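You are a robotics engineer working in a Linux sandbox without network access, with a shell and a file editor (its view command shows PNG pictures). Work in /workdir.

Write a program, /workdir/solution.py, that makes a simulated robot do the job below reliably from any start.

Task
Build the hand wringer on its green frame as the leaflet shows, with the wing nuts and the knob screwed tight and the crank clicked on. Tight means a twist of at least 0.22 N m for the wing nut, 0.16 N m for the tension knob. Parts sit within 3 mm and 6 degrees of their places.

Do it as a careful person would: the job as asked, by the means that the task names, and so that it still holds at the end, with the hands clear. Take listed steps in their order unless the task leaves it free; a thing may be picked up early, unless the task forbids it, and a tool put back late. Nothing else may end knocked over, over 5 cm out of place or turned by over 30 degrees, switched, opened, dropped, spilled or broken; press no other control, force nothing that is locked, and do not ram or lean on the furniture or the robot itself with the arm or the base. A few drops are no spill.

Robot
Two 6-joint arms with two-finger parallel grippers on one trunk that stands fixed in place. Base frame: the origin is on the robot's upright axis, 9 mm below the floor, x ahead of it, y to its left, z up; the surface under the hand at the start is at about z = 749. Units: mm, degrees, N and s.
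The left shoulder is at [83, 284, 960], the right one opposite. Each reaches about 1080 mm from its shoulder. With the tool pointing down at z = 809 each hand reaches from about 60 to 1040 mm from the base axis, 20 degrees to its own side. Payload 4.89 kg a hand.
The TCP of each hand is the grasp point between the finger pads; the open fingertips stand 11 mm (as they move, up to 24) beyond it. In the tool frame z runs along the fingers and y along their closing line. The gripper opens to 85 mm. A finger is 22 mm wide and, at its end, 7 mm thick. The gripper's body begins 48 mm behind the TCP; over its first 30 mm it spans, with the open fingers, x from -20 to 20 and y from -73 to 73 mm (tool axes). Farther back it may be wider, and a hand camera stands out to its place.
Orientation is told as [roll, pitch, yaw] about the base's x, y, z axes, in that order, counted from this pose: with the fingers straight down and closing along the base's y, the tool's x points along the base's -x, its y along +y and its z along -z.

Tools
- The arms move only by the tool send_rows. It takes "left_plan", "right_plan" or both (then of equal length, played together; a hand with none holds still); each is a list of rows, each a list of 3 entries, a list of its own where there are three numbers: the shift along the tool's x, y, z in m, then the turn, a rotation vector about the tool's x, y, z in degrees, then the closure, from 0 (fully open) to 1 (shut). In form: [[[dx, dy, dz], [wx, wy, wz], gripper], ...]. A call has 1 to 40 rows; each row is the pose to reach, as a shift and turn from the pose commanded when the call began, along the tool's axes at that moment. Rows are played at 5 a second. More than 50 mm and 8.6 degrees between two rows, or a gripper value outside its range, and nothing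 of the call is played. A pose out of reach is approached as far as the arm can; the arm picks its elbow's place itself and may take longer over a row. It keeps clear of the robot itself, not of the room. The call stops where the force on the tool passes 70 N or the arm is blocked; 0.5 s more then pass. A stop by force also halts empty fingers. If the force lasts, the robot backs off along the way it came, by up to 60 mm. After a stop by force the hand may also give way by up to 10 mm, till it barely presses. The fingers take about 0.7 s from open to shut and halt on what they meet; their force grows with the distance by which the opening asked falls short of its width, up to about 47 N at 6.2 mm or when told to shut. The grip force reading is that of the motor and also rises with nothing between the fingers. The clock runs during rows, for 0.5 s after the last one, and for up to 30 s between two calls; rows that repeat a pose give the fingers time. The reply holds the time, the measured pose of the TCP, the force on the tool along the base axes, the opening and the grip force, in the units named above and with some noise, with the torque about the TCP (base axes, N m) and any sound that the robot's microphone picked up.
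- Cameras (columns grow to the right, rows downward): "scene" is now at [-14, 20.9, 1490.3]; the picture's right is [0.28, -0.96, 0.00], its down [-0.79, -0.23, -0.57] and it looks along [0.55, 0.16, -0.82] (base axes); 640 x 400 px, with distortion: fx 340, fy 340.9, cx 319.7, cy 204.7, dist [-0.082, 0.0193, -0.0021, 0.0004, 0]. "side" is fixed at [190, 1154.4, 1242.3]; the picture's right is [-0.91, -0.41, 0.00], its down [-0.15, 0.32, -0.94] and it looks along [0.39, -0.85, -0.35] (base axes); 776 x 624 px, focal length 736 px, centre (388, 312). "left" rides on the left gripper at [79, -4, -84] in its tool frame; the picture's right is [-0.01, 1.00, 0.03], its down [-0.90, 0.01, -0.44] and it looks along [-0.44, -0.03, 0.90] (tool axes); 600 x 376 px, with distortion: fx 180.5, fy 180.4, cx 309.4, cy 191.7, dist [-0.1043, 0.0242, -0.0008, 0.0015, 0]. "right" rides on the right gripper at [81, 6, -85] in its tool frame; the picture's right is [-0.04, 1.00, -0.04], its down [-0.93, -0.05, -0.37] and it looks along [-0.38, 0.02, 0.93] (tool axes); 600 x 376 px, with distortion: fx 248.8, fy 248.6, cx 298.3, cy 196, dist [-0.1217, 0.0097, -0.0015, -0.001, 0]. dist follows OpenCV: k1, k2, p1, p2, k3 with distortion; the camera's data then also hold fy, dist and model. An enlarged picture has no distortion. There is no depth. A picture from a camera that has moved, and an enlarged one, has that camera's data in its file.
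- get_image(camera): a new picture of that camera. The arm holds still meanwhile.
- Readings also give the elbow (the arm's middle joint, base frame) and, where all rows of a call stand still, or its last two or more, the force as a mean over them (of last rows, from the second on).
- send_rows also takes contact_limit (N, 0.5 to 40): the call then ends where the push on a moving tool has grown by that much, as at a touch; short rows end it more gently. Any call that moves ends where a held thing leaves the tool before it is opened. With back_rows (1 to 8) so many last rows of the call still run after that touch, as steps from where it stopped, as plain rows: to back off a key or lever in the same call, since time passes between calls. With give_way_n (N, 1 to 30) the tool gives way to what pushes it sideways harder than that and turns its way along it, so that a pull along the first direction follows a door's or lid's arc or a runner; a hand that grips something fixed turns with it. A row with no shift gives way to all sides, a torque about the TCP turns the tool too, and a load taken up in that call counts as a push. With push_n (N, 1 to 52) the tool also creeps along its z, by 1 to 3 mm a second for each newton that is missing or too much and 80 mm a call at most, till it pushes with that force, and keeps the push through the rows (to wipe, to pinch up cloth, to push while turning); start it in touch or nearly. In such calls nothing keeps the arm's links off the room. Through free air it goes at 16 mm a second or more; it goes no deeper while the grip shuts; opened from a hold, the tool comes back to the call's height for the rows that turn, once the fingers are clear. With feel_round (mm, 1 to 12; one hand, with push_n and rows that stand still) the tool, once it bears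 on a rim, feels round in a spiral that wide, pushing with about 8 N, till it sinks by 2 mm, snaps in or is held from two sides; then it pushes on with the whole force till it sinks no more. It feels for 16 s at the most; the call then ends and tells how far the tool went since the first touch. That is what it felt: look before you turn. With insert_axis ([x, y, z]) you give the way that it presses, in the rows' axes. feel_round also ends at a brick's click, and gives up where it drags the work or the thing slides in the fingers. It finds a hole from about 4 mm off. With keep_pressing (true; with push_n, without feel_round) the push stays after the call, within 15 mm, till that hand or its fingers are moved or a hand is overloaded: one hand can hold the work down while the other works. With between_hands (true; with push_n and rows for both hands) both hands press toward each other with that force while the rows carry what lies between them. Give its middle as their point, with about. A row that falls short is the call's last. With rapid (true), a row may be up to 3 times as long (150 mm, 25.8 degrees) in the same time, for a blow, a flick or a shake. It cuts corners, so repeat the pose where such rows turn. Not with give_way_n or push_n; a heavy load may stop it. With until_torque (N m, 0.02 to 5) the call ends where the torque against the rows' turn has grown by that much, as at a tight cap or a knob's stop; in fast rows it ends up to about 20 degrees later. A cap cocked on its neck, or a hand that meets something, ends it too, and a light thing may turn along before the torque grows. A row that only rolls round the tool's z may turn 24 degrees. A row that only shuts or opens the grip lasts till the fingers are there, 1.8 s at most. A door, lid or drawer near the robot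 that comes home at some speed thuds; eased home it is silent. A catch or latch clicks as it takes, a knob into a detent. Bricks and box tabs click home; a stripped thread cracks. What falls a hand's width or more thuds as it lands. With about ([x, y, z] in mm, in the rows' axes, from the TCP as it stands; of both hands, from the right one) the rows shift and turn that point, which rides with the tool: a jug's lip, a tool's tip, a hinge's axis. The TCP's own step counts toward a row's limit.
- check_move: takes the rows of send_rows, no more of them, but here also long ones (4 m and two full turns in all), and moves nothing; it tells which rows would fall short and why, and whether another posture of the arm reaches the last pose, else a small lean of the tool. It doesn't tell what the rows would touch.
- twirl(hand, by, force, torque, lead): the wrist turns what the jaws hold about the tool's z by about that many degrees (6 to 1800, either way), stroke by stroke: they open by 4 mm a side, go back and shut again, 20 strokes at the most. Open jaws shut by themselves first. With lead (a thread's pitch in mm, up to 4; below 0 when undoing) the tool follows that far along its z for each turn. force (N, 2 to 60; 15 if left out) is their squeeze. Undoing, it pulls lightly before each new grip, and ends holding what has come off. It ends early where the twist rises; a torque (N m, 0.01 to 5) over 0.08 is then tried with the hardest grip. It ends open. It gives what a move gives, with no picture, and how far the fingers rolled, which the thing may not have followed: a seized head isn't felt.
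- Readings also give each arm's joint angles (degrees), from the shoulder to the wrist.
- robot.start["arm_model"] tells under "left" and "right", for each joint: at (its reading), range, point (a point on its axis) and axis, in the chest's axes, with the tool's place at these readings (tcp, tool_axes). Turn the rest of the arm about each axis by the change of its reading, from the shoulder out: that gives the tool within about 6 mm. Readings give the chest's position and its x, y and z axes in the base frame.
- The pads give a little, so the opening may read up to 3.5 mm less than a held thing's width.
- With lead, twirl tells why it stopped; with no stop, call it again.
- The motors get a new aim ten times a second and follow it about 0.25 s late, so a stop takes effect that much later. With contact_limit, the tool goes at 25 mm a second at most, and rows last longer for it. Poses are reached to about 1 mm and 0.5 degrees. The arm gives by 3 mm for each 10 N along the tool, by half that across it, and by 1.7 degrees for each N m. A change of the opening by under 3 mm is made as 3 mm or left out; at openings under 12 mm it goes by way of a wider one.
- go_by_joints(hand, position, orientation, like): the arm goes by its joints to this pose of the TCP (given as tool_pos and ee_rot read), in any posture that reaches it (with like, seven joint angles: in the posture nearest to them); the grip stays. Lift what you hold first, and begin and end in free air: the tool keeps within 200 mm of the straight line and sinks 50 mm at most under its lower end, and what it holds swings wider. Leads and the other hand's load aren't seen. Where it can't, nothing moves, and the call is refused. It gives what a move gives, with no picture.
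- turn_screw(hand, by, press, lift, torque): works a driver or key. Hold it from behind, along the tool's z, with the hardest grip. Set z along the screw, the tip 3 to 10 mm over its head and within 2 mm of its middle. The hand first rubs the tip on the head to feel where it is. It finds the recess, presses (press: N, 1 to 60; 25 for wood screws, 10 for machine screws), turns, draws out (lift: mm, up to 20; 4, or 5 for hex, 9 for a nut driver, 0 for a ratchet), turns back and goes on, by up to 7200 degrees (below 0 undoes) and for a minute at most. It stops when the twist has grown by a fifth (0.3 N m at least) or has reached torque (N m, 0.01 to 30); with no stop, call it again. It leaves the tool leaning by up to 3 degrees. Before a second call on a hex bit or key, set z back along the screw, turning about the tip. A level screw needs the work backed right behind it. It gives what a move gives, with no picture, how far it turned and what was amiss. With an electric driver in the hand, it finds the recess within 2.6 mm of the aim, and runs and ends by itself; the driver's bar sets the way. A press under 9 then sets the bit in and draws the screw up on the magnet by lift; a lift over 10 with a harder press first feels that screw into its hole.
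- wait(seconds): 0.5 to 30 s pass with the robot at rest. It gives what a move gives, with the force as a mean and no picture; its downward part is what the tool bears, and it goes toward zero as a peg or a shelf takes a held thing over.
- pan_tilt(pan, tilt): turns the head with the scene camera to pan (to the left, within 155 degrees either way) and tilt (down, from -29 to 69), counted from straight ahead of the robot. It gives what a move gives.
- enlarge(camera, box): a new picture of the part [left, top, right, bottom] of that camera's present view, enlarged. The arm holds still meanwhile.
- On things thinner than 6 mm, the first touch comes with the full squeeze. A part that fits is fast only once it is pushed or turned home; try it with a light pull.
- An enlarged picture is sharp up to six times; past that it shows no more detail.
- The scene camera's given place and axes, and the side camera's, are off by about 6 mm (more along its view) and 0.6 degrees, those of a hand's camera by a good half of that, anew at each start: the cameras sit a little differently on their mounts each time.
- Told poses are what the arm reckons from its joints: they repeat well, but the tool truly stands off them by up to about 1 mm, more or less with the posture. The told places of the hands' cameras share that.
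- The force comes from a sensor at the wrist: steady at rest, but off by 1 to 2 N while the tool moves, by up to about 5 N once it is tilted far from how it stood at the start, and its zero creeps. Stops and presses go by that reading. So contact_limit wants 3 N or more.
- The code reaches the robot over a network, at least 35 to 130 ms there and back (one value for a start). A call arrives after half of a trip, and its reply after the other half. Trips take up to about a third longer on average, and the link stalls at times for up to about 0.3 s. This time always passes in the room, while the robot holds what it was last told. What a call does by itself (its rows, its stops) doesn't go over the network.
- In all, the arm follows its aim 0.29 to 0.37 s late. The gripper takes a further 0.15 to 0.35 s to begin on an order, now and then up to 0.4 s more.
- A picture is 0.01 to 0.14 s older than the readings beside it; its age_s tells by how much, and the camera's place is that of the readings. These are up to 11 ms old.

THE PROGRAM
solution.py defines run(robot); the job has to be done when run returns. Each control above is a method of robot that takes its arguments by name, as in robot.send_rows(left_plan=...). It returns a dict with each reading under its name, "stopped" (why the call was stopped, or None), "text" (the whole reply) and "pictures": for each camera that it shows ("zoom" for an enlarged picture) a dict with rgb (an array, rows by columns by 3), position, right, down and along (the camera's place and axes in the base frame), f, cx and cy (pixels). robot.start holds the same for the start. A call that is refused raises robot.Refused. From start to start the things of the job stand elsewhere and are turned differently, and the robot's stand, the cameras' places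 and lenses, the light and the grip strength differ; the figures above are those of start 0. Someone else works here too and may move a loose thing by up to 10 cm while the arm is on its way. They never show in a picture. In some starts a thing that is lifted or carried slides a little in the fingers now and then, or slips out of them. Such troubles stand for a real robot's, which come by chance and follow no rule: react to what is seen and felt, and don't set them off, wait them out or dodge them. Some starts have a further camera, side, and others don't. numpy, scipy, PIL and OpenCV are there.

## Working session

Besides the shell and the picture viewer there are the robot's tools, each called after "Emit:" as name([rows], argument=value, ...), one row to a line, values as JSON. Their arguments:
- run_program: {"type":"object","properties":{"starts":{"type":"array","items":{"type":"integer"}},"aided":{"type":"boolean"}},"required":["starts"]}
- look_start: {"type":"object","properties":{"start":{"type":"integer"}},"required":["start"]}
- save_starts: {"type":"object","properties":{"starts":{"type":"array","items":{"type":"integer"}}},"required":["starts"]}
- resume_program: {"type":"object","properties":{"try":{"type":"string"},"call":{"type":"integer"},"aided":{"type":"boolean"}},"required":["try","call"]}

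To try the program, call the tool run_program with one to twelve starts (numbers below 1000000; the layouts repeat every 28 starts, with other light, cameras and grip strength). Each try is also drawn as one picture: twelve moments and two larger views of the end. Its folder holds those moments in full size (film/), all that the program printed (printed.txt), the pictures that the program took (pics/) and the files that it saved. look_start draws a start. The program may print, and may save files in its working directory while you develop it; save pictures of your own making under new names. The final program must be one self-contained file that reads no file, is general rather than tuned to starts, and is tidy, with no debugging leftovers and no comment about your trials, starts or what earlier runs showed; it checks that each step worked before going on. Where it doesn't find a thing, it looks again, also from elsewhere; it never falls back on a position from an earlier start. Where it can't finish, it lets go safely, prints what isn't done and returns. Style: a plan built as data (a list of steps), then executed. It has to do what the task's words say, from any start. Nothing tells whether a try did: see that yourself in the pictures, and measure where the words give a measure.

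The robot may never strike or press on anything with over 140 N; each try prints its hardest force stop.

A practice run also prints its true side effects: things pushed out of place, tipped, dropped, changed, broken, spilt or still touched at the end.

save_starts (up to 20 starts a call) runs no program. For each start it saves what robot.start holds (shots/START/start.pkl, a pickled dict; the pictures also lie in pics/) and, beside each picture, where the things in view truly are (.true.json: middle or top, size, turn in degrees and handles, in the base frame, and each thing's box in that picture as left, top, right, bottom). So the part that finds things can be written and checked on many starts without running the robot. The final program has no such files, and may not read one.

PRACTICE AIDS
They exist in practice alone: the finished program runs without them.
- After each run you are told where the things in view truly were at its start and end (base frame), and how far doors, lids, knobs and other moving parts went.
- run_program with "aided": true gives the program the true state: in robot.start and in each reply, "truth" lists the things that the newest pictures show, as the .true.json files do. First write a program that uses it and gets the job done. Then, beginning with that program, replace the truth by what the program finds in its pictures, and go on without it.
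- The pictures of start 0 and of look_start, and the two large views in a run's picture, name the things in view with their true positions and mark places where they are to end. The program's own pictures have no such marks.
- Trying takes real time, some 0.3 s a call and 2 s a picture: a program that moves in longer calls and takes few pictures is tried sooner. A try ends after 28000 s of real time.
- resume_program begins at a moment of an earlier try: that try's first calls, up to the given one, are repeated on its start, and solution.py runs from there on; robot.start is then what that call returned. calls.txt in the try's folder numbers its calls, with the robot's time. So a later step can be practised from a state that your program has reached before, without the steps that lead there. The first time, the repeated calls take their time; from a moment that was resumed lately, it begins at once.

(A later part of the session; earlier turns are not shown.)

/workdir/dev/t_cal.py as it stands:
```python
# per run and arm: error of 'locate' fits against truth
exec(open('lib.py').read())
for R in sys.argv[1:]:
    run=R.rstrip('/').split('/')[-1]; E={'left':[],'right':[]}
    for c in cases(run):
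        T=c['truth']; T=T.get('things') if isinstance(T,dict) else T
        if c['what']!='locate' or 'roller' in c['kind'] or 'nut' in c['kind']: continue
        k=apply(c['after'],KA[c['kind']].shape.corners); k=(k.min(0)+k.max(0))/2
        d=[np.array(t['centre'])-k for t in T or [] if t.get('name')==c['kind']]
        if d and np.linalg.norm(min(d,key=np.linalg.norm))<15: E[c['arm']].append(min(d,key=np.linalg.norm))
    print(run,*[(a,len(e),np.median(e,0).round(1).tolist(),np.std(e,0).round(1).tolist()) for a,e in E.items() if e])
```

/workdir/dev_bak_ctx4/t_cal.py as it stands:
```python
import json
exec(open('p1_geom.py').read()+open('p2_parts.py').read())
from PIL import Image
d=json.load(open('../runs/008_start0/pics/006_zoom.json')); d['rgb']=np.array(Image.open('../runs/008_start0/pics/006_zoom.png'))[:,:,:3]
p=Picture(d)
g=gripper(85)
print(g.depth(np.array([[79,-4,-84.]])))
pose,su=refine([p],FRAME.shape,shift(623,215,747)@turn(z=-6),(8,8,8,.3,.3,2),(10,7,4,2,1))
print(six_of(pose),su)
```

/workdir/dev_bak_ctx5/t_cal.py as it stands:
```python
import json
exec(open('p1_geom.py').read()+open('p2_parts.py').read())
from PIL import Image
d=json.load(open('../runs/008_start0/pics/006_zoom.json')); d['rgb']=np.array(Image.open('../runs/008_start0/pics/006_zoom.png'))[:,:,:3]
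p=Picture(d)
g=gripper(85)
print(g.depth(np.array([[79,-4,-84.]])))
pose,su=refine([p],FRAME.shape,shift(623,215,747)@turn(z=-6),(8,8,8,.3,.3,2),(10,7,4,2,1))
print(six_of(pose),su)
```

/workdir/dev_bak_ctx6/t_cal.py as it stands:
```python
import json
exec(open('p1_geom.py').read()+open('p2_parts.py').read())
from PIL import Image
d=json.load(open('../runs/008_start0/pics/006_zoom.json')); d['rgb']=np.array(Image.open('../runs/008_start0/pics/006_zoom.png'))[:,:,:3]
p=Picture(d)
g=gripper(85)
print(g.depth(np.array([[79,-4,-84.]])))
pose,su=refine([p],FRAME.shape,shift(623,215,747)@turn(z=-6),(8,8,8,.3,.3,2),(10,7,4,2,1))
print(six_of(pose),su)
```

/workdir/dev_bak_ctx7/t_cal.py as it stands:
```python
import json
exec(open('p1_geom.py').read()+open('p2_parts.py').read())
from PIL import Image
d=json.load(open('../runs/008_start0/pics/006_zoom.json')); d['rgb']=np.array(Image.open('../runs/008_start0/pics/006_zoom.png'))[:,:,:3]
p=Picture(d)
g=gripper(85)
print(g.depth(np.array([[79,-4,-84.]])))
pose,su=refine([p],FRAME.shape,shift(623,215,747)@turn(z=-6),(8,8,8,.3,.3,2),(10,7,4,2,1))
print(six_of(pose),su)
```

```bash
cd /workdir/dev; cat p6_hand.py
```

```text
# ---------------------------------------------------------------- taking, turning over and setting down

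MOST_LEAN = 56.0


@dataclass
class Way:
    """A way to hold a part, and where it is then brought."""
    cost: float
    arm: Arm
    grasp: Grasp
    goal: np.ndarray = None      # the pose to which the part is first carried
    seat: np.ndarray = None      # in the frame's axes
    release: float = 0.0         # how far above the seat the hand must let go


def strain(arm, tool):
    """How awkward the pose is for the arm."""
    posture = -tool[2, 2] > math.cos(math.radians(MOST_LEAN)) and arm.posture(tool)
    if not posture or abs(posture[1]) > 168:
        return math.inf
    return max(0, -arm.side * posture[0] - 20) / 30 + abs(posture[1]) / 90 + 3 * (1 + tool[2, 2])


def tool_for(kind, pose, grasp):
    """The tool's pose for a grasp of a lying thing. The fingers close level, however a round thing has rolled."""
    if kind.round and abs(pose[2, 2]) < 0.5:
        return pose @ turn(z=wrap(heading(pose[2]) + 90 - heading(grasp.pose[:3, 1]), 180)) @ grasp.pose
    return pose @ grasp.pose


@functools.lru_cache(None)
def fits_round(kind, grasp):
    """Whether the open hand goes round the part without touching it."""
    return all(distance(gripper(round(grasp.opening)), backed(grasp.pose, k), kind.shape, UPRIGHT, 2) > 1.5 for k in (0, 15, 30))


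def serves(kind, face, grasp):
    """Whether a part on this face, on a bare table, can be taken or set down with this grasp."""
    tool = tool_for(kind, face, grasp)
    return (-tool[2, 2] > math.cos(math.radians(MOST_LEAN)) and apply(tool, gripper(round(grasp.width)).corners)[:, 2].min() > 1.25
            and apply(tool, gripper(round(grasp.opening)).corners)[:, 2].min() > 1.25 and fits_round(kind, grasp))


@functools.lru_cache(None)
def turnings(kind):
    """The faces by way of which a part can be turned upright, the nearest to upright first. Each comes with the
    grasps that set it down on that face, and with those that take it on from there."""
    grasps = (*kind.holds, *kind.others)
    found = [(face, [g for g in grasps if serves(kind, face, g)], ()) for face in kind.faces[:1] + kind.toppling]
    left = kind.faces[1:2] + kind.tumbled
    for _ in range(3):
        useful = set(kind.holds).union(*(setting for _, setting, _ in found))
        onward = [[g for g in grasps if g in useful and any(serves(kind, face @ twin, g) for twin in kind.twins)] for face in left]
        found += [(face, [g for g in grasps if serves(kind, face, g)], taking) for face, taking in zip(left, onward) if taking]
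        left = [face for face, taking in zip(left, onward) if not taking]
    return found


def rough_grasps(thing):
    """Grasps that close on a thing any way round, just above where it lies."""
    for yaw in range(0, 180, 15):
        closing = turn(z=yaw)[:3, 0]
        reach = (thing.corners - thing.centre) @ closing
        middle, width = thing.centre + closing * (reach.min() + reach.max()) / 2, np.ptp(reach)
        for grasp in pinches([middle], closing, width, (9,), SLIGHT + HALFWAY) if width < FULL_GAP - 10 else ():
            rise = thing.corners[:, 2].min() + 1 - apply(grasp.pose, gripper(round(width / 2)).corners)[:, 2].min()
            yield Grasp(inv(thing.pose) @ lifted(grasp.pose, rise), width, grasp.cost + width / 10, 9)


class Handler(Surveyor):
    def hover(self, arm, thing, tool, gap, margin):
        """The pose behind this one from which the hand looks at the thing and comes at it; None if there is no room."""
        lengths = (0, 15, 30, 45, 60, 75, 90) + (125, 160) * bool(thing.kind.shape.radius > 70)
        free = list(itertools.takewhile(lambda T: self.is_clear(arm, [T], gap, margin, skip=[thing], floor=False),
                                        (backed(tool, length) for length in lengths)))
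        return free[-1] if len(free) > 4 else None

    def outward(self, pose):
        """The direction that leads from this pose away from the frame's side."""
        across = self.frame.pose[:3, 0]
        return across * np.sign(across @ (pose - self.frame.pose)[:3, 3])

    def lift_off(self, arm, thing, tool, grasp, margin=1.0):
        """The way by which the thing is lifted off the table, straight up or out from under the frame; or None."""
        for steps in (((0, 15), (0, 30), (0, 45)), ((0, 8), (15, 12), (30, 15), (45, 15), (60, 20), (75, 30))):
            way = [shift(*self.outward(tool) * out + Z * up) @ tool for out, up in steps]
            if self.is_clear(arm, way, grasp.width, margin, load=Load(thing, grasp, inv(grasp.pose))):
                return way
        return None

    def can_take(self, arm, thing, pose, grasp, margin=2.5):
        """If the hand has room to take the thing at this pose with this grasp, the way by which it lifts it."""
        tool = tool_for(thing.kind, pose, grasp)
        return (apply(tool, gripper(round(grasp.width)).corners)[:, 2].min() > self.table + margin - 1.25
                and fits_round(thing.kind, grasp) and self.hover(arm, thing, tool, grasp.opening, margin) is not None
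                and self.lift_off(arm, thing, tool, grasp, margin - 1.5))

    def takes(self, thing, pose, ways):
        """Those ways in which the thing can be taken, the best first, each with the twin pose that it applies to."""
        rated = [(way.cost + strain(way.arm, tool_for(thing.kind, pose @ twin, way.grasp)), way, pose @ twin)
                 for way, twin in itertools.product(ways, thing.kind.twins)]
        rated = [(cost + more, way, twin, grasp) for cost, way, twin in rated for more, grasp in ((0, way.grasp), (4, way.grasp.narrow))]
        for cost, way, twin, grasp in sorted(rated, key=lambda r: r[0]):
            lift = cost + way.cost < math.inf and self.can_take(way.arm, thing, twin, grasp)
            if lift:
                if way.goal is None or self.can_carry(way.arm, thing, way.goal, grasp, lift[-1]):
                    yield replace(way, grasp=grasp), twin, cost
                else:
                    way.cost = math.inf

    def free_spots(self, thing):
        """Bare places on the table for setting the thing down, the roomy and near ones first."""
        low, high = self.area.min(0), self.area.max(0)
        spots = np.array([(x, y) for x in np.arange(low[0], high[0], 20) for y in np.arange(low[1], high[1], 20)])
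        sides = ConvexHull(self.area).equations
        radius = thing.kind.shape.radius
        inside = -(spots @ sides[:, :2].T + sides[:, 2]).max(1)
        others = np.vstack([apply(t.pose, t.kind.shape.skin[::2])[:, :2] for t in self.things if t is not thing])
        room = KDTree(others).query(spots)[0]
        detour = np.linalg.norm(spots - thing.centre[:2], axis=1) + np.linalg.norm(spots - self.frame.centre[:2], axis=1)
        worth = np.minimum(room, 110) + 0.4 * np.minimum(inside, 130) - 0.08 * detour
        found = []
        for spacing, most in ((55, 6), (130, 18), (55, 28)):
            for k in np.argsort(-worth):
                if inside[k] > 0.6 * radius and room[k] > min(radius + 10, 50) and len(found) < most \
                        and all(np.linalg.norm(spots[k] - spot) > spacing for spot in found):
                    found.append(spots[k])
        return found

    def rests(self, thing, face):
        """Poses on this face in which the thing has room on the table."""
        for spot, yaw in itertools.product(self.free_spots(thing), range(0, 360, 30)):
            rest = shift(*spot, self.table) @ turn(z=yaw) @ face
            if all(distance(thing.kind.shape, lifted(rest, height), t.kind.shape, t.pose, 10) >= 10
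                   for height in (0, 65) for t in self.things if t is not thing):
                yield rest

    def can_carry(self, arm, thing, goal, grasp, tool):
        """Whether the thing, held with this grasp, can be carried to the goal from this pose of the tool."""
        return self.route(arm, tool, goal @ grasp.pose, grasp.width, Load(thing, grasp, inv(grasp.pose))) is not None

    def can_put(self, arm, thing, rest, grasp, tool):
        return (strain(arm, rest @ grasp.pose) < math.inf and self.can_take(arm, thing, rest, grasp)
                and self.is_clear(arm, [lifted(rest, height) @ grasp.pose for height in (12, 25, 40)], grasp.width, 4, skip=[thing])
                and self.can_carry(arm, thing, lifted(rest, 25), grasp, tool))

    def relay(self, thing, suits, faces):
        """How to set the thing down elsewhere, upright in a pose that suits, or else on another of these faces, nearer to
        upright: a way to take it now, the twin pose that this applies to and the new pose. None if there is no way."""
        def ways(grasps):
            return [Way(grasp.cost * 0.3, arm, grasp) for arm in self.arms for grasp in grasps]
        for face, setting, taking in faces:
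            firsts = list(itertools.islice(self.takes(thing, thing.pose, ways(setting)), 40))
            for rest in self.rests(thing, face) if firsts else ():
                if suits(rest) if face is thing.kind.faces[0] else not taking or next(self.takes(thing, rest, ways(taking)), None):
                    for way, twin, _ in firsts:
                        if self.can_put(way.arm, thing, rest, way.grasp, lifted(tool_for(thing.kind, twin, way.grasp), 45)):
                            return way, twin, rest
        return None

    def locate(self, arm, thing, reaches=(10, 7, 4, 3, 2, 1, 0.6)):
        """Measures a lying thing anew from where the hand is; returns whether it is there."""
        picture = arm.look(thing.corners)
        pose, support = refine_lying([picture], thing.kind, thing.pose, reaches, self.screens(picture, arm, thing), True)
        say(" locate", thing.kind.name, arm.name, support, six_of(inv(thing.pose) @ pose))
        case("locate", self, arm, picture, thing, thing.pose, pose)
        if support < 0.5:
            return False
        thing.pose = pose
        return True

    def pick(self, arm, thing, grasp):
        name = thing.kind.name
        self.go(arm, self.hover(arm, thing, tool_for(thing.kind, thing.pose, grasp), grasp.opening, 2.5), grasp.opening)
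        if not self.locate(arm, thing):
            thing.state = "lost"
            raise Trouble("the %s is not where it was" % name)
        lift = self.can_take(arm, thing, thing.pose, grasp, 0.5)
        if not lift:
            raise Trouble("the %s has to be taken in another way" % name)
        tool = tool_for(thing.kind, thing.pose, grasp)
        arm.move(backed(tool, 42))
        touched = arm.feel_to(tool, 7, 5)
        if not touched and thing.kind is NUT and abs(thing.pose[2, 2]) < 0.3:      # a wing's tip may lie on the table
            arm.feel_to(lifted(tool, -7), 4, 1)
        if not touched:
            arm.set_gap(0)
        say(" grip", touched, arm.gap, grasp.width, six_of(inv(tool) @ arm.pose), arm.force)
        if touched or abs(arm.gap - grasp.width) > 4 or not self.locate(arm, thing, (3, 2, 1, 0.6)):
            thing.state = "lost"
            arm.set_gap(max(grasp.opening, arm.gap + 5))
            arm.retreat(70)
            raise Trouble("the fingers did not close on the " + name)
        arm.load, thing.state = Load(thing, grasp, inv(arm.pose) @ thing.pose, arm.gap), "held"
        arm.follow(lift)

    def measure_load(self, arm, also=()):
        """Measures how the load lies in the fingers, where it may have sunk and swung; returns the picture,
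        which also holds the other points."""
        load = arm.load
        shape = load.thing.kind.shape
        picture = arm.look(np.vstack([apply(arm.pose @ load.pose, shape.corners), *also]), 15)
        screens = self.screens(picture, arm)
        pads = shift(z=fingertip(arm.gap) - 6)
        ray, down = unit(pads[:3, 3] - arm.mount[:3, 3]), -arm.pose[2, :3]
        if load.thing.kind is SPRING:      # its coils show neither a slight tilt nor its distance well
            spread, tilts = (0.3, 0.3, 3, 0.05, 0.05, 0.05, 6), (0,)
        else:
            spread, tilts = (1 + 2 * abs(down[0]), 0.5, 4, 0.5, 20, 0.7, 1), np.arange(-45, 46, min(5, 170 / shape.radius))

        def held(x):
            return pads @ motion(x[:6]) @ inv(pads) @ load.pose

        def place(x, _):
            return inv(arm.mount) @ shift(*ray * x[6]) @ held(x)
        guesses = sorted((np.r_[down * sunk, 0, tilt, 0, 0] for sunk in (0, 3, 6, 9) for tilt in tilts),
                         key=lambda x: promise(picture, shape, place(x, picture), screens[-1:]))[-4:]
        fits = [fit_edges([picture], shape, place, spread, (3, 2, 1, 0.6), screens, x) for x in [0] + guesses]
        fit = max(fits, key=lambda fit: fit.merit + 0.03 * (fit is fits[0]))
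        fit = shaken(fit, [picture], shape, place, spread, screens)
        say(" in hand", [round(float(f.merit), 2) for f in fits + [fit]], fit.support, fit.x, truth(self, load.thing, arm.pose @ held(fit.x)))
        case("held", self, arm, picture, load.thing, picture.tool @ load.pose, picture.tool @ held(fit.x))
        if fit.support > 0.45:
            load.pose = held(fit.x)
        return picture

    def bring(self, arm, pose):
        """Carries the load to this pose; a long one is first checked well above it, as its ends may have swung."""
        load = arm.load
        radius = load.thing.kind.shape.radius
        if radius > 45 and self.is_clear(arm, [load.tool_at(lifted(pose, 0.6 * radius))], arm.gap, 2, load=load):
            self.go(arm, load.tool_at(lifted(pose, 0.6 * radius)))
            self.measure_load(arm)
        if not self.is_clear(arm, [load.tool_at(pose)], arm.gap, 0.5):
            raise Trouble("the %s has slid too far in the fingers" % load.thing.kind.name)
        self.go(arm, load.tool_at(pose))

    def let_go(self, arm, state, back=50, ease=None):
        load, arm.load = arm.load, None
        load.thing.pose, load.thing.state = arm.pose @ load.pose, state
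        arm.set_gap(load.gap + (ease or load.grasp.slack))
        say(" let go", arm.gap, arm.force, arm.reply.get("heard"))
        arm.retreat(back)

    def set_down(self, arm, rest):
        load = arm.load
        self.bring(arm, lifted(rest, 25))
        self.measure_load(arm)
        arm.feel_to(load.tool_at(lifted(rest, 25)), 10, 5)
        if not arm.feel_to(load.tool_at(lifted(rest, 5)), 5, 5):
            arm.feel_to(load.tool_at(lifted(rest, -1.5)), 4, 1.5)
        say(" set down", six_of(inv(rest) @ arm.pose @ load.pose), arm.force)
        self.let_go(arm, "loose")
        load.thing.pose = rest

    def draw_out(self, thing):
        """Pinches a cramped thing any way round and draws it away from the frame; returns whether there was a way."""
        ways = [(grasp.cost + strain(arm, thing.pose @ grasp.pose), arm, grasp) for grasp in rough_grasps(thing) for arm in self.arms]
        for (cost, arm, grasp), veer in itertools.product(sorted(ways, key=lambda way: way[0]), (0, -25, 25, -50, 50, -80, 80)):
            tool, load = thing.pose @ grasp.pose, Load(thing, grasp, inv(grasp.pose))
            steps = [shift(*apply(turn(z=veer), self.outward(tool)) * length + 4 * Z) for length in range(0, 106, 15)]
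            hover = self.hover(arm, thing, tool, grasp.opening, 1.5) if cost < math.inf else None
            if hover is not None and self.is_clear(arm, [step @ tool for step in steps[1:]], grasp.opening, 1, load=load):
                say("draw out", thing.kind.name, arm.name, grasp.width, grasp.cost, veer)
                self.go(arm, hover, grasp.opening)
                if self.locate(arm, thing):
                    tool = shift(*(thing.pose @ grasp.pose - tool)[:2, 3]) @ tool
                    thing.state = "lost"
                    arm.move(backed(tool, 42))
                    arm.feel_to(tool, 6, 5)
                    arm.set_gap(0)
                    arm.follow([step @ arm.aim for step in steps], contact_limit=12)
                    thing.pose = arm.pose @ load.pose
                    arm.set_gap(grasp.opening)
                    arm.retreat(70)
                self.things.remove(thing)
                self.find_again(thing.kind, thing.centre)
                return True
        return False

    def rearrange(self, things, ways):
        """Moves one of the things so that it can be taken in one of the ways, or else moves a part out of its way."""
        aims = [(thing, lambda rest, thing=thing: next(self.takes(thing, rest, ways), None), turnings(thing.kind)) for thing in things]
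        neighbours = [(distance(other.kind.shape, other.pose, thing.kind.shape, thing.pose, 60), thing, other) for thing in things
                      for other in self.things if other.state == "loose" and other is not thing and other.kind.others]
        aims += [(other, lambda rest, thing=thing: apart(rest, thing.pose)[0] > 200, turnings(other.kind)[:1])
                 for gap, thing, other in sorted(neighbours, key=lambda n: n[0]) if gap < 60]
        for thing, suits, faces in aims:
            move = self.relay(thing, suits, faces)
            if move:
                way, thing.pose, rest = move
                say("relay", thing.kind.name, way.arm.name, way.grasp.width, way.grasp.slack, way.grasp.cost, rest[:3, 3], rest[2, :3])
                self.pick(way.arm, thing, way.grasp)
                self.set_down(way.arm, rest)
                if not self.locate(way.arm, thing):
                    self.things.remove(thing)
                    self.find_again(thing.kind, thing.centre)
                return
        if not any(self.draw_out(thing) for thing in things):
            for thing in things:
                thing.state = "lost"
            raise Trouble("there is no room to take the " + things[0].kind.name)

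    def fetch(self, kind, ways):
        """Gets a part of this kind into a hand in one of the ways, and returns that way."""
        if not ways:
            raise Trouble("no hand gets to the place of the " + kind.name)
        for _ in range(5):
            if not self.of(kind, "loose") and not self.find_again(kind, self.frame.centre):
                raise Trouble("no %s is in sight" % kind.name)
            direct = [(thing, *take) for thing in self.of(kind, "loose") for take in itertools.islice(self.takes(thing, thing.pose, ways), 1)]
            if direct:
                thing, way, thing.pose, _ = min(direct, key=lambda d: d[3])
                self.pick(way.arm, thing, way.grasp)
                return way
            self.rearrange(self.of(kind, "loose"), ways)
        raise Trouble("the %s does not come to lie as it should" % kind.name)

    def free_hand(self, arm):
        """After some trouble: sets down what the hand still holds, and gets it clear of everything."""
        load, arm.load = arm.load, None
        arm.follow([arm.aim], 0 if load else None, settle=3)
        if load and arm.gap > 1.5:
            arm.load, load.gap, load.grasp, thing = load, arm.gap, Grasp(inv(load.pose), arm.gap), load.thing
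            rests = itertools.chain([thing.pose] * (thing.kind is not NUT), self.rests(thing, thing.kind.faces[0]))
            self.set_down(arm, next((rest for rest in rests if self.can_put(arm, thing, rest, load.grasp, arm.aim)), thing.pose))
            return
        if load:
            load.thing.pose, load.thing.state = arm.pose @ load.pose, "lost"
        elif arm.closure == 1 and arm.gap > 1.5:
            arm.set_gap(arm.gap + 12)
        if not self.is_clear(arm, [arm.aim], FULL_GAP, 8):
            arm.feel_to(backed(arm.aim, 50), 15, 5)

    def leave_load(self, arm):
        """Lowers what the hand still holds till something bears it, and lets go."""
        if arm.load:
            arm.feel_to(lifted(arm.aim, self.table - arm.aim[2, 3]), 5, 5)
            self.let_go(arm, "lost")
```

```bash
cd /workdir/dev; cat p7_job.py; cat /tmp/d8.py
```

```text
# ---------------------------------------------------------------- the fitting of the parts

AROUND = tuple(shift(*turn(z=angle)[:3, 0] * radius) for radius, angles in ((1.2, (0, 180, 90, 270)), (2.2, range(30, 360, 60)))
               for angle in angles)
LENGTHWISE = (shift(y=2), shift(y=-2), shift(x=1.2), shift(x=-1.2), turn(z=0.8), turn(z=-0.8), shift(y=4), shift(y=-4))


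@dataclass
class Step:
    kind: Kind
    seat: np.ndarray          # the part's place, in the frame's axes
    entry: float              # how far from its place it comes to its guides
    put: str = "lower"        # the skill that puts it on
    secure: str = None        # the skill that then makes it fast
    slide: float = 0.0        # how far it may be left to slide down its guides
    nudges: tuple = AROUND    # what to try where it catches on the way
    thread: float = 0.0       # how far above its place its thread begins
    twist: float = 0.0        # with which it is tight, N m


class Builder(Handler):
    def ways_down(self, step):
        """The ways to lower the part toward its seat, each with the height at which the hand must let go."""
        seat, ways = self.frame.pose @ step.seat, []
        for arm, grasp in itertools.product(self.arms, step.kind.holds):
            reached = None
            for height in np.r_[step.entry + 60, np.arange(step.entry + 15, step.slide, -12), np.arange(step.slide, -1, -2)]:
                if not self.is_clear(arm, [lifted(seat, height) @ grasp.pose], grasp.opening, 2.0):
                    break
                reached = height
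            if reached is not None and reached <= step.slide:
                cost = grasp.cost + reached / 7 + strain(arm, lifted(seat, reached) @ grasp.pose)
                ways.append(Way(cost, arm, grasp, lifted(seat, step.entry + 15), step.seat, reached))
        return ways

    def ways_along(self, kind, seats, path, ease=13):
        """The ways to hold the part in which it can be led along path(seat), each with the best seat for it."""
        ways = []
        for arm, grasp in itertools.product(self.arms, kind.holds):
            tools = [[self.frame.pose @ pose @ grasp.pose for pose in path(seat)] for seat in seats]
            costs = [max(strain(arm, tool) for tool in way) for way in tools]
            for k in np.argsort(costs):
                if costs[k] < math.inf and self.is_clear(arm, tools[k], grasp.width + ease, 2.0):
                    ways.append(Way(grasp.cost + costs[k], arm, grasp, tools[k][0] @ inv(grasp.pose), seats[k]))
                    break
        return ways

    def sight(self, arm, points):
        """Measures the load and the frame in one picture; returns the frame's pose as this hand sees it."""
        picture = self.measure_load(arm, [points])
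        screens = self.screens(picture, arm, self.frame) + [(arm.load.thing.kind.shape, picture.tool @ arm.load.pose)]
        pose, support = refine([picture], FRAME.shape, self.frame.pose, (1, 1, 0.7, 0.05, 0.05, 0.1), (2, 1, 0.6), screens)
        say(" guide", support, six_of(inv(self.frame.pose) @ pose))
        return pose if support > 0.4 else self.frame.pose

    def feed(self, arm, step, seat, end, near, back=Z):
        """Leads the load into its guides, from the entry toward the end (both are distances from the seat), till it
        meets something. Where that is not yet near, it is nudged and tried again. Returns the distance reached."""
        load, start = arm.load, step.entry + 4
        limit = 4.5 if load.thing.kind.shape.radius > 60 else 10

        def at(way):
            return load.tool_at(seat @ shift(*back * way) @ nudge)
        for nudge in (UPRIGHT, *step.nudges):
            ways = [start]
            while ways[-1] > end:
                ways.append(max(end, ways[-1] - (5 if 30 < ways[-1] < step.entry - 10 else 1.8)))
            if not self.is_clear(arm, [at(way) for way in ways[::4] if way > near], arm.gap, -1.0):
                break
            arm.settle_at(at(start))
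            touched = arm.follow([at(way) for way in ways[1:]], contact_limit=limit)
            reached = back @ (inv(seat) @ arm.pose @ load.pose)[:3, 3]
            say(" feed", touched, six_of(inv(seat) @ arm.pose @ load.pose), arm.force, arm.torque, arm.reply.get("heard"))
            if reached < near:
                return reached
            start = min(start, reached + 4)
            arm.move(at(start), 5)
            self.measure_load(arm)
        arm.move(shift(*seat[:3, :3] @ back * (step.entry + 15 - start)) @ arm.aim, 10)
        raise Trouble("the %s does not go in as it is held" % step.kind.name)

    def sits(self, arm, thing, seat):
        """Whether the hand's camera shows the thing in this place."""
        shape = thing.kind.shape
        picture = arm.look(apply(seat, shape.corners))
        screens = self.screens(picture, arm, thing)
        ray = unit(apply(seat, shape.centre) - picture.pose[:3, 3])
        pose, support = refine([picture], shape, seat, (1, 1, 0.3, 0.3, 0.3, 0.5), (2.5, 1.5, 1, 0.6), screens)
        off = np.linalg.norm(np.cross(apply(pose - seat, shape.corners), ray), axis=1).max()
        say(" seated", support, off, six_of(inv(seat) @ pose), truth(self, thing, seat))
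        case("seated", self, arm, picture, thing, seat, pose)
        if support < (0.45 if thing.kind is SPRING else 0.6) or off > 3:
            return False
        thing.pose = seat
        return True

    def shows(self, arm, thing, step):
        return (self.stands if step.thread else self.sits)(arm, thing, self.frame.pose @ step.seat)

    def confirm(self, arm, thing, step):
        if not self.shows(arm, thing, step):
            thing.state = "lost"
            raise Trouble("the %s does not show in its place" % thing.kind.name)

    def lower(self, step):
        """Lowers a part into its guides, from above."""
        way = self.fetch(step.kind, self.ways_down(step))
        arm, load, seat = way.arm, way.arm.load, self.frame.pose @ step.seat
        say("==", step.kind.name, arm.name, way.grasp.cost, "release at", way.release)
        self.bring(arm, way.goal)
        mouth = apply(lifted(seat, step.entry - 15), step.kind.shape.corners)
        seen = self.sight(arm, mouth + np.sign(mouth - mouth.mean(0)) * 15) @ step.seat
        reached = self.feed(arm, step, seen, way.release or -2, way.release + (10 if way.release else 2.2))
        self.let_go(arm, "fitted", max(50, step.entry + 20 - reached))
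        self.confirm(arm, load.thing, step)

    def start(self, step):
        """Sets a nut or a screw on its thread, and turns it till the thread has caught."""
        def path(seat):
            return [lifted(seat, step.entry + 15)] + [lifted(seat, step.thread - 2) @ turn(z=-a) for a in (0, 25, 50)]
        way = self.fetch(step.kind, self.ways_along(step.kind, [step.seat @ spin for spin in spins(20)], path))
        arm, load = way.arm, way.arm.load
        say("==", step.kind.name, arm.name, way.grasp.cost, lean_and_yaw(self.frame.pose @ way.seat @ way.grasp.pose))
        self.bring(arm, way.goal)
        seat = self.sight(arm, apply(self.frame.pose @ step.seat, box(pm(40), pm(40), (-10, step.entry)))) @ way.seat
        reached = self.feed(arm, step, seat, step.thread - 5, step.thread + 3)
        arm.follow([load.tool_at(lifted(seat, reached - 1.5) @ turn(z=-angle)) for angle in range(0, 51, 5)])
        say(" turned", six_of(inv(seat) @ arm.pose @ load.pose), arm.force, arm.torque)
        self.let_go(arm, "fitted")

    def stands(self, arm, thing, seat):
        """Whether the hand's camera shows the nut or screw on the thread over this seat; if so, its pose is measured."""
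        shape = thing.kind.shape
        picture = arm.look(apply(seat, box(pm(20), pm(20), (shape.high[2] - 20, shape.high[2] + 8))))
        screens = self.screens(picture, arm, thing)
        guesses = sorted((lifted(seat, height) @ turn(z=angle) for height in range(0, 18, 3) for angle in range(0, 360 // len(thing.kind.twins), 10)),
                         key=lambda pose: promise(picture, shape, inv(picture.pose) @ pose, screens[-1:]))
        pose, support = max((refine([picture], shape, guess, (0.5, 0.5, 3, 0.1, 0.1, 8), (3, 2, 1, 0.6), screens) for guess in guesses[-4:]),
                            key=lambda fit: fit[1])
        say(" seen", support, six_of(inv(seat) @ pose), truth(self, thing, pose))
        case("gauge", self, arm, picture, thing, thing.pose, pose)
        if support < 0.5 or np.linalg.norm((pose - seat)[:2, 3]) > 4:
            return False
        thing.pose = pose
        return True

    def way_over(self, thing, arms):
        """The arm that best gets over a nut or a screw, and its tool's poses on the way down, with the wrist wound up."""
        choices = []
        for arm, twin in itertools.product(arms, thing.kind.twins):
            tool = thing.pose @ twin @ thing.kind.wrench.pose
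            path = [eased(arm, lifted(tool, height), 4 + height / 4) for height in (45, 25, 0)]
            if all(strain(arm, pose) < math.inf for pose in path):
                course, spin, _ = arm.posture(path[-1])
                choices.append((apart(tool, path[0])[1] - arm.side * course / 30 - spin / 1000, arm, path))
        if not choices:
            raise Trouble("no hand gets over the " + thing.kind.name)
        return min(choices, key=lambda choice: choice[0])[1:]

    def tighten(self, step, thing):
        """Turns a nut or a screw down, stroke by stroke, till the wrist feels well over the twist that it needs."""
        kind, seat = step.kind, self.frame.pose @ step.seat
        grasp, period = kind.wrench, 360 / len(kind.twins)

        def height():
            return thing.pose[2, 3] - seat[2, 3]
        thing.pose = lifted(seat, height()) @ turn(z=heading((inv(seat) @ thing.pose)[:3, 0]))
        arm, path = self.way_over(thing, self.arms)
        self.go(arm, path[0], grasp.opening)
        self.confirm(arm, thing, step)
        arm, path = self.way_over(thing, [arm])
        self.go(arm, path[1])
        if arm.feel_to(path[2], 7, 5):
            raise Trouble("the fingers do not get round the " + kind.name)
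        def st(n): say(n,six_of(inv(seat)@arm.pose@inv(grasp.pose))[:3],'F',arm.force,'T',arm.torque[2]-rest,'gap',arm.gap,arm.spin)      # dev
        for stroke in range(20):
            rest, angle = arm.torque[2], arm.spin + 135
            arm.set_gap(0)
            slow = height() - kind.pitch * angle / 360 < 1.5
            seated = arm.roll(angle, 6 if slow else 22.5, kind.pitch, until_torque=0.1)
            if seated or not stroke: st(" turn %d" % stroke)      # dev
            while seated and arm.torque[2] - rest < 1.55 * step.twist and arm.spin > -168:
                arm.roll(2)
                st(" more")      # dev
            tight = arm.torque[2] - rest >= 1.55 * step.twist
            thing.pose = arm.aim @ inv(grasp.pose)
            arm.set_gap(grasp.opening)
            if tight:
                break
            arm.roll(-period * ((168 - arm.spin) // period))
            if stroke % 4 == 1:
                self.confirm(arm, thing, step)
                arm.settle_at(lifted(arm.aim, (thing.pose @ grasp.pose - arm.aim)[2, 3]))
        arm.move(eased(arm, lifted(arm.aim, 50), 15), 15, settle=1)
        self.confirm(arm, thing, step)
        if not tight or height() > 3.5:
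            raise Trouble("the %s is not screwed down" % kind.name)

    def hook_on(self, step):
        """Hooks a board onto its pegs aslant, as the rollers leave no room for the hand, and lets it sink flat."""
        def ways(approach):
            return self.ways_along(step.kind, [lifted(step.seat, step.entry) @ turn(y=slant) for slant in range(18, 30, 2)],
                                   lambda seat: (lifted(seat, 8) @ shift(z=approach), lifted(seat, 8), lifted(seat, -3)), 6)
        way = self.fetch(step.kind, ways(40) + [replace(way, cost=way.cost + 3) for way in ways(18)])
        arm, load = way.arm, way.arm.load
        say("==", step.kind.name, arm.name, way.grasp.cost, round(math.degrees(math.acos(way.seat[2, 2]))))
        self.bring(arm, way.goal)
        seat = self.sight(arm, apply(self.frame.pose @ step.seat, step.kind.shape.corners)) @ way.seat
        arm.feel_to(load.tool_at(lifted(seat, 8)), 6, 5)
        arm.settle_at(load.tool_at(lifted(seat, 4)))
        touched = arm.feel_to(load.tool_at(lifted(seat, -5)), 4, 1)
        say(" touch", touched, (arm.pose @ load.pose - seat)[:3, 3] @ self.frame.pose[:3, :3], six_of(inv(seat) @ arm.pose @ load.pose)[3:], arm.force, arm.torque)
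        self.let_go(arm, "fitted", 70, 6)
        if not self.shows(arm, load.thing, step):
            self.press_down(step, load.thing)

    def prod(self, thing, spots, push):
        """Brings a hand's shut fingertips 30 mm before one of the spots on the thing; returns the arm and the tool's pose there."""
        turns = [turn(*unit(np.cross(-Z, push) + 0.001 * turn(z=way)[:3, 0]) * lean) @ turn(z=spin) @ DOWN if push[2] else
                 turn(*push * way) @ turn(*np.cross(-Z, push) * lean) @ turn(z=spin) @ DOWN
                 for way in ((0, 45, 90, 135, 180, 225, 270, 315) if push[2] else (0, -25, 25))
                 for lean in ((15, 30, 45) if push[2] else (35, 45, 52)) for spin in heading(self.frame.pose[:3, 0]) + np.array((90, -90))]
        tools = [(arm, shift(*spot) @ T @ shift(z=-fingertip(0))) for arm in self.arms for spot in spots for T in turns]
        for arm, tool in sorted(tools, key=lambda choice: strain(*choice)):
            if strain(arm, tool) < math.inf and self.is_clear(arm, [tool], 0, 3, skip=[thing]) \
                    and self.is_clear(arm, [shift(*push * -way) @ backed(tool, back) for way, back in ((18, 0), (30, 0), (30, 25), (30, 50))], 0, 2):
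                arm.set_gap(0)
                self.go(arm, shift(*push * -30) @ tool)
                return arm, tool
        raise Trouble("no hand gets at the " + thing.kind.name)

    def press_down(self, step, thing):
        """Presses a board flat onto its brackets."""
        seat = self.frame.pose @ step.seat
        arm, tool = self.prod(thing, apply(seat, [(-8, 0, 14), (-8, 30, 14), (-8, -30, 14)]), -Z)
        arm.feel_to(lifted(tool, -5), 8, 2)
        say(" pressed", apply(inv(seat) @ arm.pose, gripper(0).corners)[:, 2].min() - 12, arm.force, lean_and_yaw(tool))
        arm.move(lifted(tool, 30), 10)
        arm.retreat()
        self.confirm(arm, thing, step)

    def find_square(self, seat):
        """The pose of the grey roller's square end."""
        views = [(arm, tool) for arm in self.arms for tool in self.viewpoints(arm, seat[:3, 3], 200, (20, 35, 50))]
        for arm, tool in sorted(views, key=lambda v: apply(inv(seat) @ v[1], v[0].mount[:3, 3])[1] + 10 * strain(*v))[:3]:
            self.go(arm, tool, FULL_GAP)
            picture = arm.look(apply(seat, SQUARE.corners))
            screens = self.screens(picture, arm, self.of(GREY)[0])
            pose, support = max((refine([picture], SQUARE, seat @ turn(y=angle), (0.7, 1, 0.7, 0.1, 6, 0.1), (2, 1.2, 0.7, 0.4), screens, seat)
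                                 for angle in range(-45, 45, 10)), key=lambda fit: fit[1])
            say(" square", support, six_of(inv(seat) @ pose))
            dbg("square", picture, [(SQUARE, pose)])
            if support > 0.5:
                return pose
        raise Trouble("the roller's square does not show")

    def slide_on(self, step):
        """Slides the crank onto the square, whichever way that is turned."""
        square = inv(self.frame.pose) @ self.find_square(self.frame.pose @ step.seat)
        seats = [square @ turn(y=angle) for angle in range(0, 360, 90)]
        way = self.fetch(step.kind, self.ways_along(step.kind, seats, lambda seat: [seat @ shift(y=-y) for y in (40, 20, 0)]))
        say("==", step.kind.name, way.arm.name, way.grasp.cost, six_of(way.seat))
        self.bring(way.arm, way.goal)
        self.measure_load(way.arm)
        self.feed(way.arm, step, self.frame.pose @ way.seat, 0, 8, -Y)
        self.let_go(way.arm, "fitted")

    def press_on(self, step, thing):
        """Pushes on the crank's hub till it clicks, or till it has borne more than any click takes."""
        seat = self.frame.pose @ step.seat
        push = seat[:3, 1] * [1, 1, 0]
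        arm, tool = self.prod(thing, apply(seat, [(0, -31, 0)]), push)
        arm.feel_to(tool, 5, 2)
        for _ in range(18):
            home = any(sound in str(arm.reply.get("heard")) for sound in ("snap", "click")) or -arm.force @ push > 52
            if home or (arm.pose - tool)[:3, 3] @ push > 10:
                break
            arm.move(shift(*push * 1.8) @ arm.aim, settle=2)
        short = (tool - arm.pose)[:3, 3] @ push
        say(" pushed", home, short, arm.force, arm.reply.get("heard"))
        arm.move(shift(*push * -30) @ tool, 5)
        arm.retreat()
        dbg("pressed", arm.look(apply(seat, box(pm(70), (-80, 0), pm(70)))))
        if not home or short > 0.5:
            thing.state = "lost"
            raise Trouble("the crank did not click on")

    def is_at(self, thing, step, within=30):
        off = (thing.pose - self.frame.pose @ step.seat)[:3, 3]
        return thing.kind is step.kind and np.linalg.norm(off * [1, 1, 0.2]) < within and off[2] > -25

    def account_for(self, thing, step):
        """Looks for a thing that is not where it should be: in the step's place if it was near there, then on the table."""
        seat = self.frame.pose @ step.seat
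        if self.is_at(thing, step, 80) and thing.kind is not CRANK:
            for arm in self.round_trip(replace(thing, pose=seat), 2, thing):
                if self.shows(arm, thing, step):
                    thing.state = "fitted"
                    return
        self.things.remove(thing)
        if not self.find_again(thing.kind, thing.centre) and self.is_at(thing, step):
            print("The %s went onto the frame, but no picture bears out that it sits right." % thing.kind.name)
            self.things.append(Thing(thing.kind, thing.pose if step.secure else seat, "fitted"))

    def perform(self, step, tries=12):
        """Does one step; after trouble it looks how things now stand, and tries again. Returns whether it is done."""
        def placed():
            return [thing for thing in self.of(step.kind, "fitted") if self.is_at(thing, step)]
        troubles = []
        for arm in self.arms:
            arm.barred.clear()
        while len(troubles) < tries and not (troubles[-4:] == troubles[-1:] * 4 and troubles and "slipped" not in troubles[-1]):
            try:
                for arm in self.arms if troubles else ():
                    self.free_hand(arm)
                for thing in [thing for thing in self.things if thing.state == "lost"]:
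                    self.account_for(thing, step)
                if not placed():
                    getattr(self, step.put)(step)
                for thing in placed() if step.secure else ():
                    getattr(self, step.secure)(step, thing)
                if placed():
                    return True
            except (Trouble, self.robot.Refused) as trouble:
                print("Fitting the %s: %s." % (step.kind.name, trouble))
                troubles.append(str(trouble))
        return False

    def finish(self):
        """Sets down what is still held, and takes both hands away."""
        for action in (self.free_hand, self.leave_load, lambda arm: self.go(arm, None)):
            for arm in self.arms:
                try:
                    action(arm)
                except (Trouble, self.robot.Refused) as trouble:
                    print("Clearing the %s hand: %s." % (arm.name, trouble))


ENDS = (POST_Y, -POST_Y)
PLAN = [
    Step(PAN, shift(z=8), entry=76, nudges=LENGTHWISE),
    *[Step(PALE, shift(0, y, SLOT_FLOOR), entry=140, slide=84) for y in ENDS],
    Step(GREY, shift(z=GREY_AXIS), entry=126, nudges=LENGTHWISE),
    Step(WHITE, shift(z=WHITE_AXIS), entry=80.5, nudges=(turn(y=7), *LENGTHWISE, turn(y=-7))),
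    *[Step(DARK, shift(0, y, 128.3), entry=70, slide=24) for y in ENDS],
    *[Step(SPRING, shift(0, y, 151), entry=47) for y in ENDS],
    Step(BAR, shift(z=BAR_TOP - 12), entry=19, nudges=LENGTHWISE),
    Step(GUARD, shift(0, 133.3, 50), entry=106, nudges=(shift(y=1.2), shift(y=-1.2), *LENGTHWISE)),
    Step(BRIDGE, shift(z=POST_TOP), entry=29, nudges=(*AROUND[:4], turn(z=0.8), turn(z=-0.8), *AROUND[4:])),
    *[Step(NUT, shift(x, y, BRIDGE_TOP), entry=16.3, put="start", secure="tighten", thread=7.5, twist=0.22) for x, y in STUDS],
    Step(KNOB, shift(z=BAR_TOP), entry=27, put="start", secure="tighten", thread=6, twist=0.16),
    *[Step(BOARD, turn(z=side) @ shift(60, 0, 80), entry=11.3, put="hook_on") for side in (180, 0)],
    Step(CRANK, shift(0, -120.5, GREY_AXIS), entry=18.5, put="slide_on", secure="press_on",
         nudges=(*(turn(x=90) @ nudge @ turn(x=-90) for nudge in AROUND), turn(y=5), turn(y=-5)))]


def run(robot):
    robot = Counted(robot)      # dev
    builder, steps = Builder(robot), list(PLAN)
    try:
        builder.survey()
        surveyed(builder)      # dev
        while steps and (builder.perform(steps[0]) or skipped(builder, steps[0])):
            say("DONE", steps[0].kind.name, robot._n, robot._clock, round(time.time() - T0), round(time.process_time()))
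            save_state(builder, len(steps))      # dev
            steps.pop(0)
    except (Trouble, robot.Refused) as trouble:
        print("Looking round: %s." % trouble)
    builder.finish()
    print("Not fitted: %s." % ", ".join(step.kind.name for step in steps) if steps else "The wringer is built.")
exec(open('lib.py').read())
rows=[]
for run,hand in (('034_start210',0),('034_start210',1),('034_start216',0),('034_start213',0),('034_start211',1)):
    st=pickle.load(open(f'../runs/{run}/state_cal.pkl','rb')); m,tm=st['arms'][hand][:2]; n=('left','right')[hand]
    f=glob.glob(f'../runs/{run}/pics/000_{n}.png')[0]; d=json.load(open(f[:-3]+'json')); d['rgb']=np.array(Image.open(f).convert('RGB'))
    tool=camera_pose(d)@inv(tm); p=Picture(d,tool@m,tool)
    rows.append(np.vstack([crop(p,[(gripper(85,False),tool)],apply(tool,box(pm(11),(s*42.5,s*55),(-28,11))),320,1.2) for s in (1,-1)]))
Image.fromarray(np.hstack(rows)).save('/tmp/a.jpg',quality=92)
```

```bash
cd /workdir/dev; python3 /tmp/d8.py; python3 t_cal.py ../runs/034_* ../runs/031_start20[0134] ../runs/031_start20[78]; grep -h "^calibrated" ../runs/034_*/log.txt
```

```text
034_start209 ('left', 43, [-0.6, -0.2, 0.6], [0.5, 0.3, 0.5]) ('right', 5, [-0.0, -0.5, 0.7], [0.4, 0.2, 0.5])
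034_start210 ('left', 28, [-1.4, -0.8, -0.5], [1.2, 0.8, 0.6]) ('right', 3, [-2.4, -1.4, 0.1], [2.4, 0.9, 0.6])
034_start211 ('left', 14, [0.0, -0.2, 1.0], [0.5, 0.4, 0.7]) ('right', 10, [0.2, 0.4, 0.8], [0.5, 0.4, 0.7])
034_start212 ('left', 27, [0.2, -0.4, 0.3], [0.5, 0.5, 0.6]) ('right', 7, [0.8, -0.5, 0.5], [0.9, 0.6, 0.6])
034_start213 ('left', 29, [0.4, 0.8, 2.9], [1.3, 0.6, 0.9]) ('right', 12, [-0.2, -0.1, 1.9], [0.6, 1.5, 0.5])
034_start214 ('left', 20, [0.5, -0.4, 1.1], [0.6, 2.2, 0.6]) ('right', 4, [0.3, -1.1, 0.4], [0.4, 0.3, 0.4])
034_start215 ('left', 28, [0.3, 0.1, 1.3], [0.7, 0.6, 0.6]) ('right', 5, [1.6, -0.3, 0.8], [0.6, 0.3, 0.5])
034_start216 ('left', 35, [-0.2, 0.3, 0.3], [0.4, 0.3, 0.4]) ('right', 9, [-0.1, -0.2, 0.2], [0.5, 0.7, 0.2])
031_start200 ('left', 30, [-0.6, -0.4, 1.0], [0.4, 0.4, 0.6]) ('right', 4, [-0.9, 0.0, 1.3], [0.4, 0.2, 0.2])
031_start201 ('left', 19, [-0.0, 0.3, -0.8], [1.1, 1.0, 1.0]) ('right', 8, [0.6, 0.4, -0.5], [0.4, 0.4, 0.7])
031_start203 ('left', 24, [0.3, -0.4, 0.6], [0.8, 0.5, 0.6]) ('right', 10, [0.1, -0.2, 0.2], [0.5, 0.4, 0.3])
031_start204 ('left', 16, [1.2, 0.2, 0.7], [0.8, 0.4, 0.6]) ('right', 11, [1.3, 0.4, 0.0], [0.3, 0.3, 0.5])
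031_start207 ('left', 25, [-0.1, -0.4, 0.5], [0.5, 0.6, 0.6]) ('right', 4, [0.4, -1.4, -0.2], [0.2, 0.2, 0.5])
031_start208 ('left', 20, [-0.3, -0.3, 1.1], [0.4, 0.4, 0.7]) ('right', 4, [-0.4, -0.4, 1.6], [0.6, 0.4, 0.4])
calibrated [-1.18 -2.25  3.04  0.    0.08  0.22  0.27  0.47  1.57 -0.16 -0.12 -0.06] 0.12 [531.24 328.59 733.63   0.     0.     6.06]
calibrated [ 2.64  1.59 -5.91  0.33 -0.3   0.49 -0.57  0.73  1.97  0.38 -0.48  0.33] 0.74 [781.6  269.   741.95   0.     0.    -4.87]
calibrated [-1.16 -3.23 -1.86 -0.01  0.11  0.36 -1.41 -1.13 -0.78 -0.08  0.36 -0.01] 0.47 [644.54 123.36 739.04   0.     0.    -5.16]
calibrated [ 1.09 -3.65  6.63 -0.2   0.26 -0.04 -3.87 -3.11 -2.73  0.13  0.01 -0.21] 0.28 [503.04 183.83 732.67   0.     0.     5.26]
calibrated [ 0.93 -2.12  5.1  -0.1   0.69 -0.87 -1.98 -3.45 -4.59  0.04  0.6  -0.69] 2.64 [588.52 120.67 734.3    0.     0.    -2.52]
calibrated [ 3.88 -2.   -8.18 -0.44  0.22 -0.15  4.12 -0.38  3.73  0.16 -0.26 -0.06] 0.51 [562.79 265.82 737.1    0.     0.     0.66]
calibrated [ 1.43 -2.81  3.54 -0.14 -0.28  0.19 -2.99 -1.11  6.83 -0.14 -0.01 -0.18] 0.47 [614.23 248.54 744.88   0.     0.    -4.5 ]
calibrated [ 2.06 -1.17  2.6   0.41  0.01 -0.   -2.02 -0.16 -5.56  0.03 -0.06 -0.14] 0.65 [783.02 264.24 742.8    0.     0.     4.93]
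```

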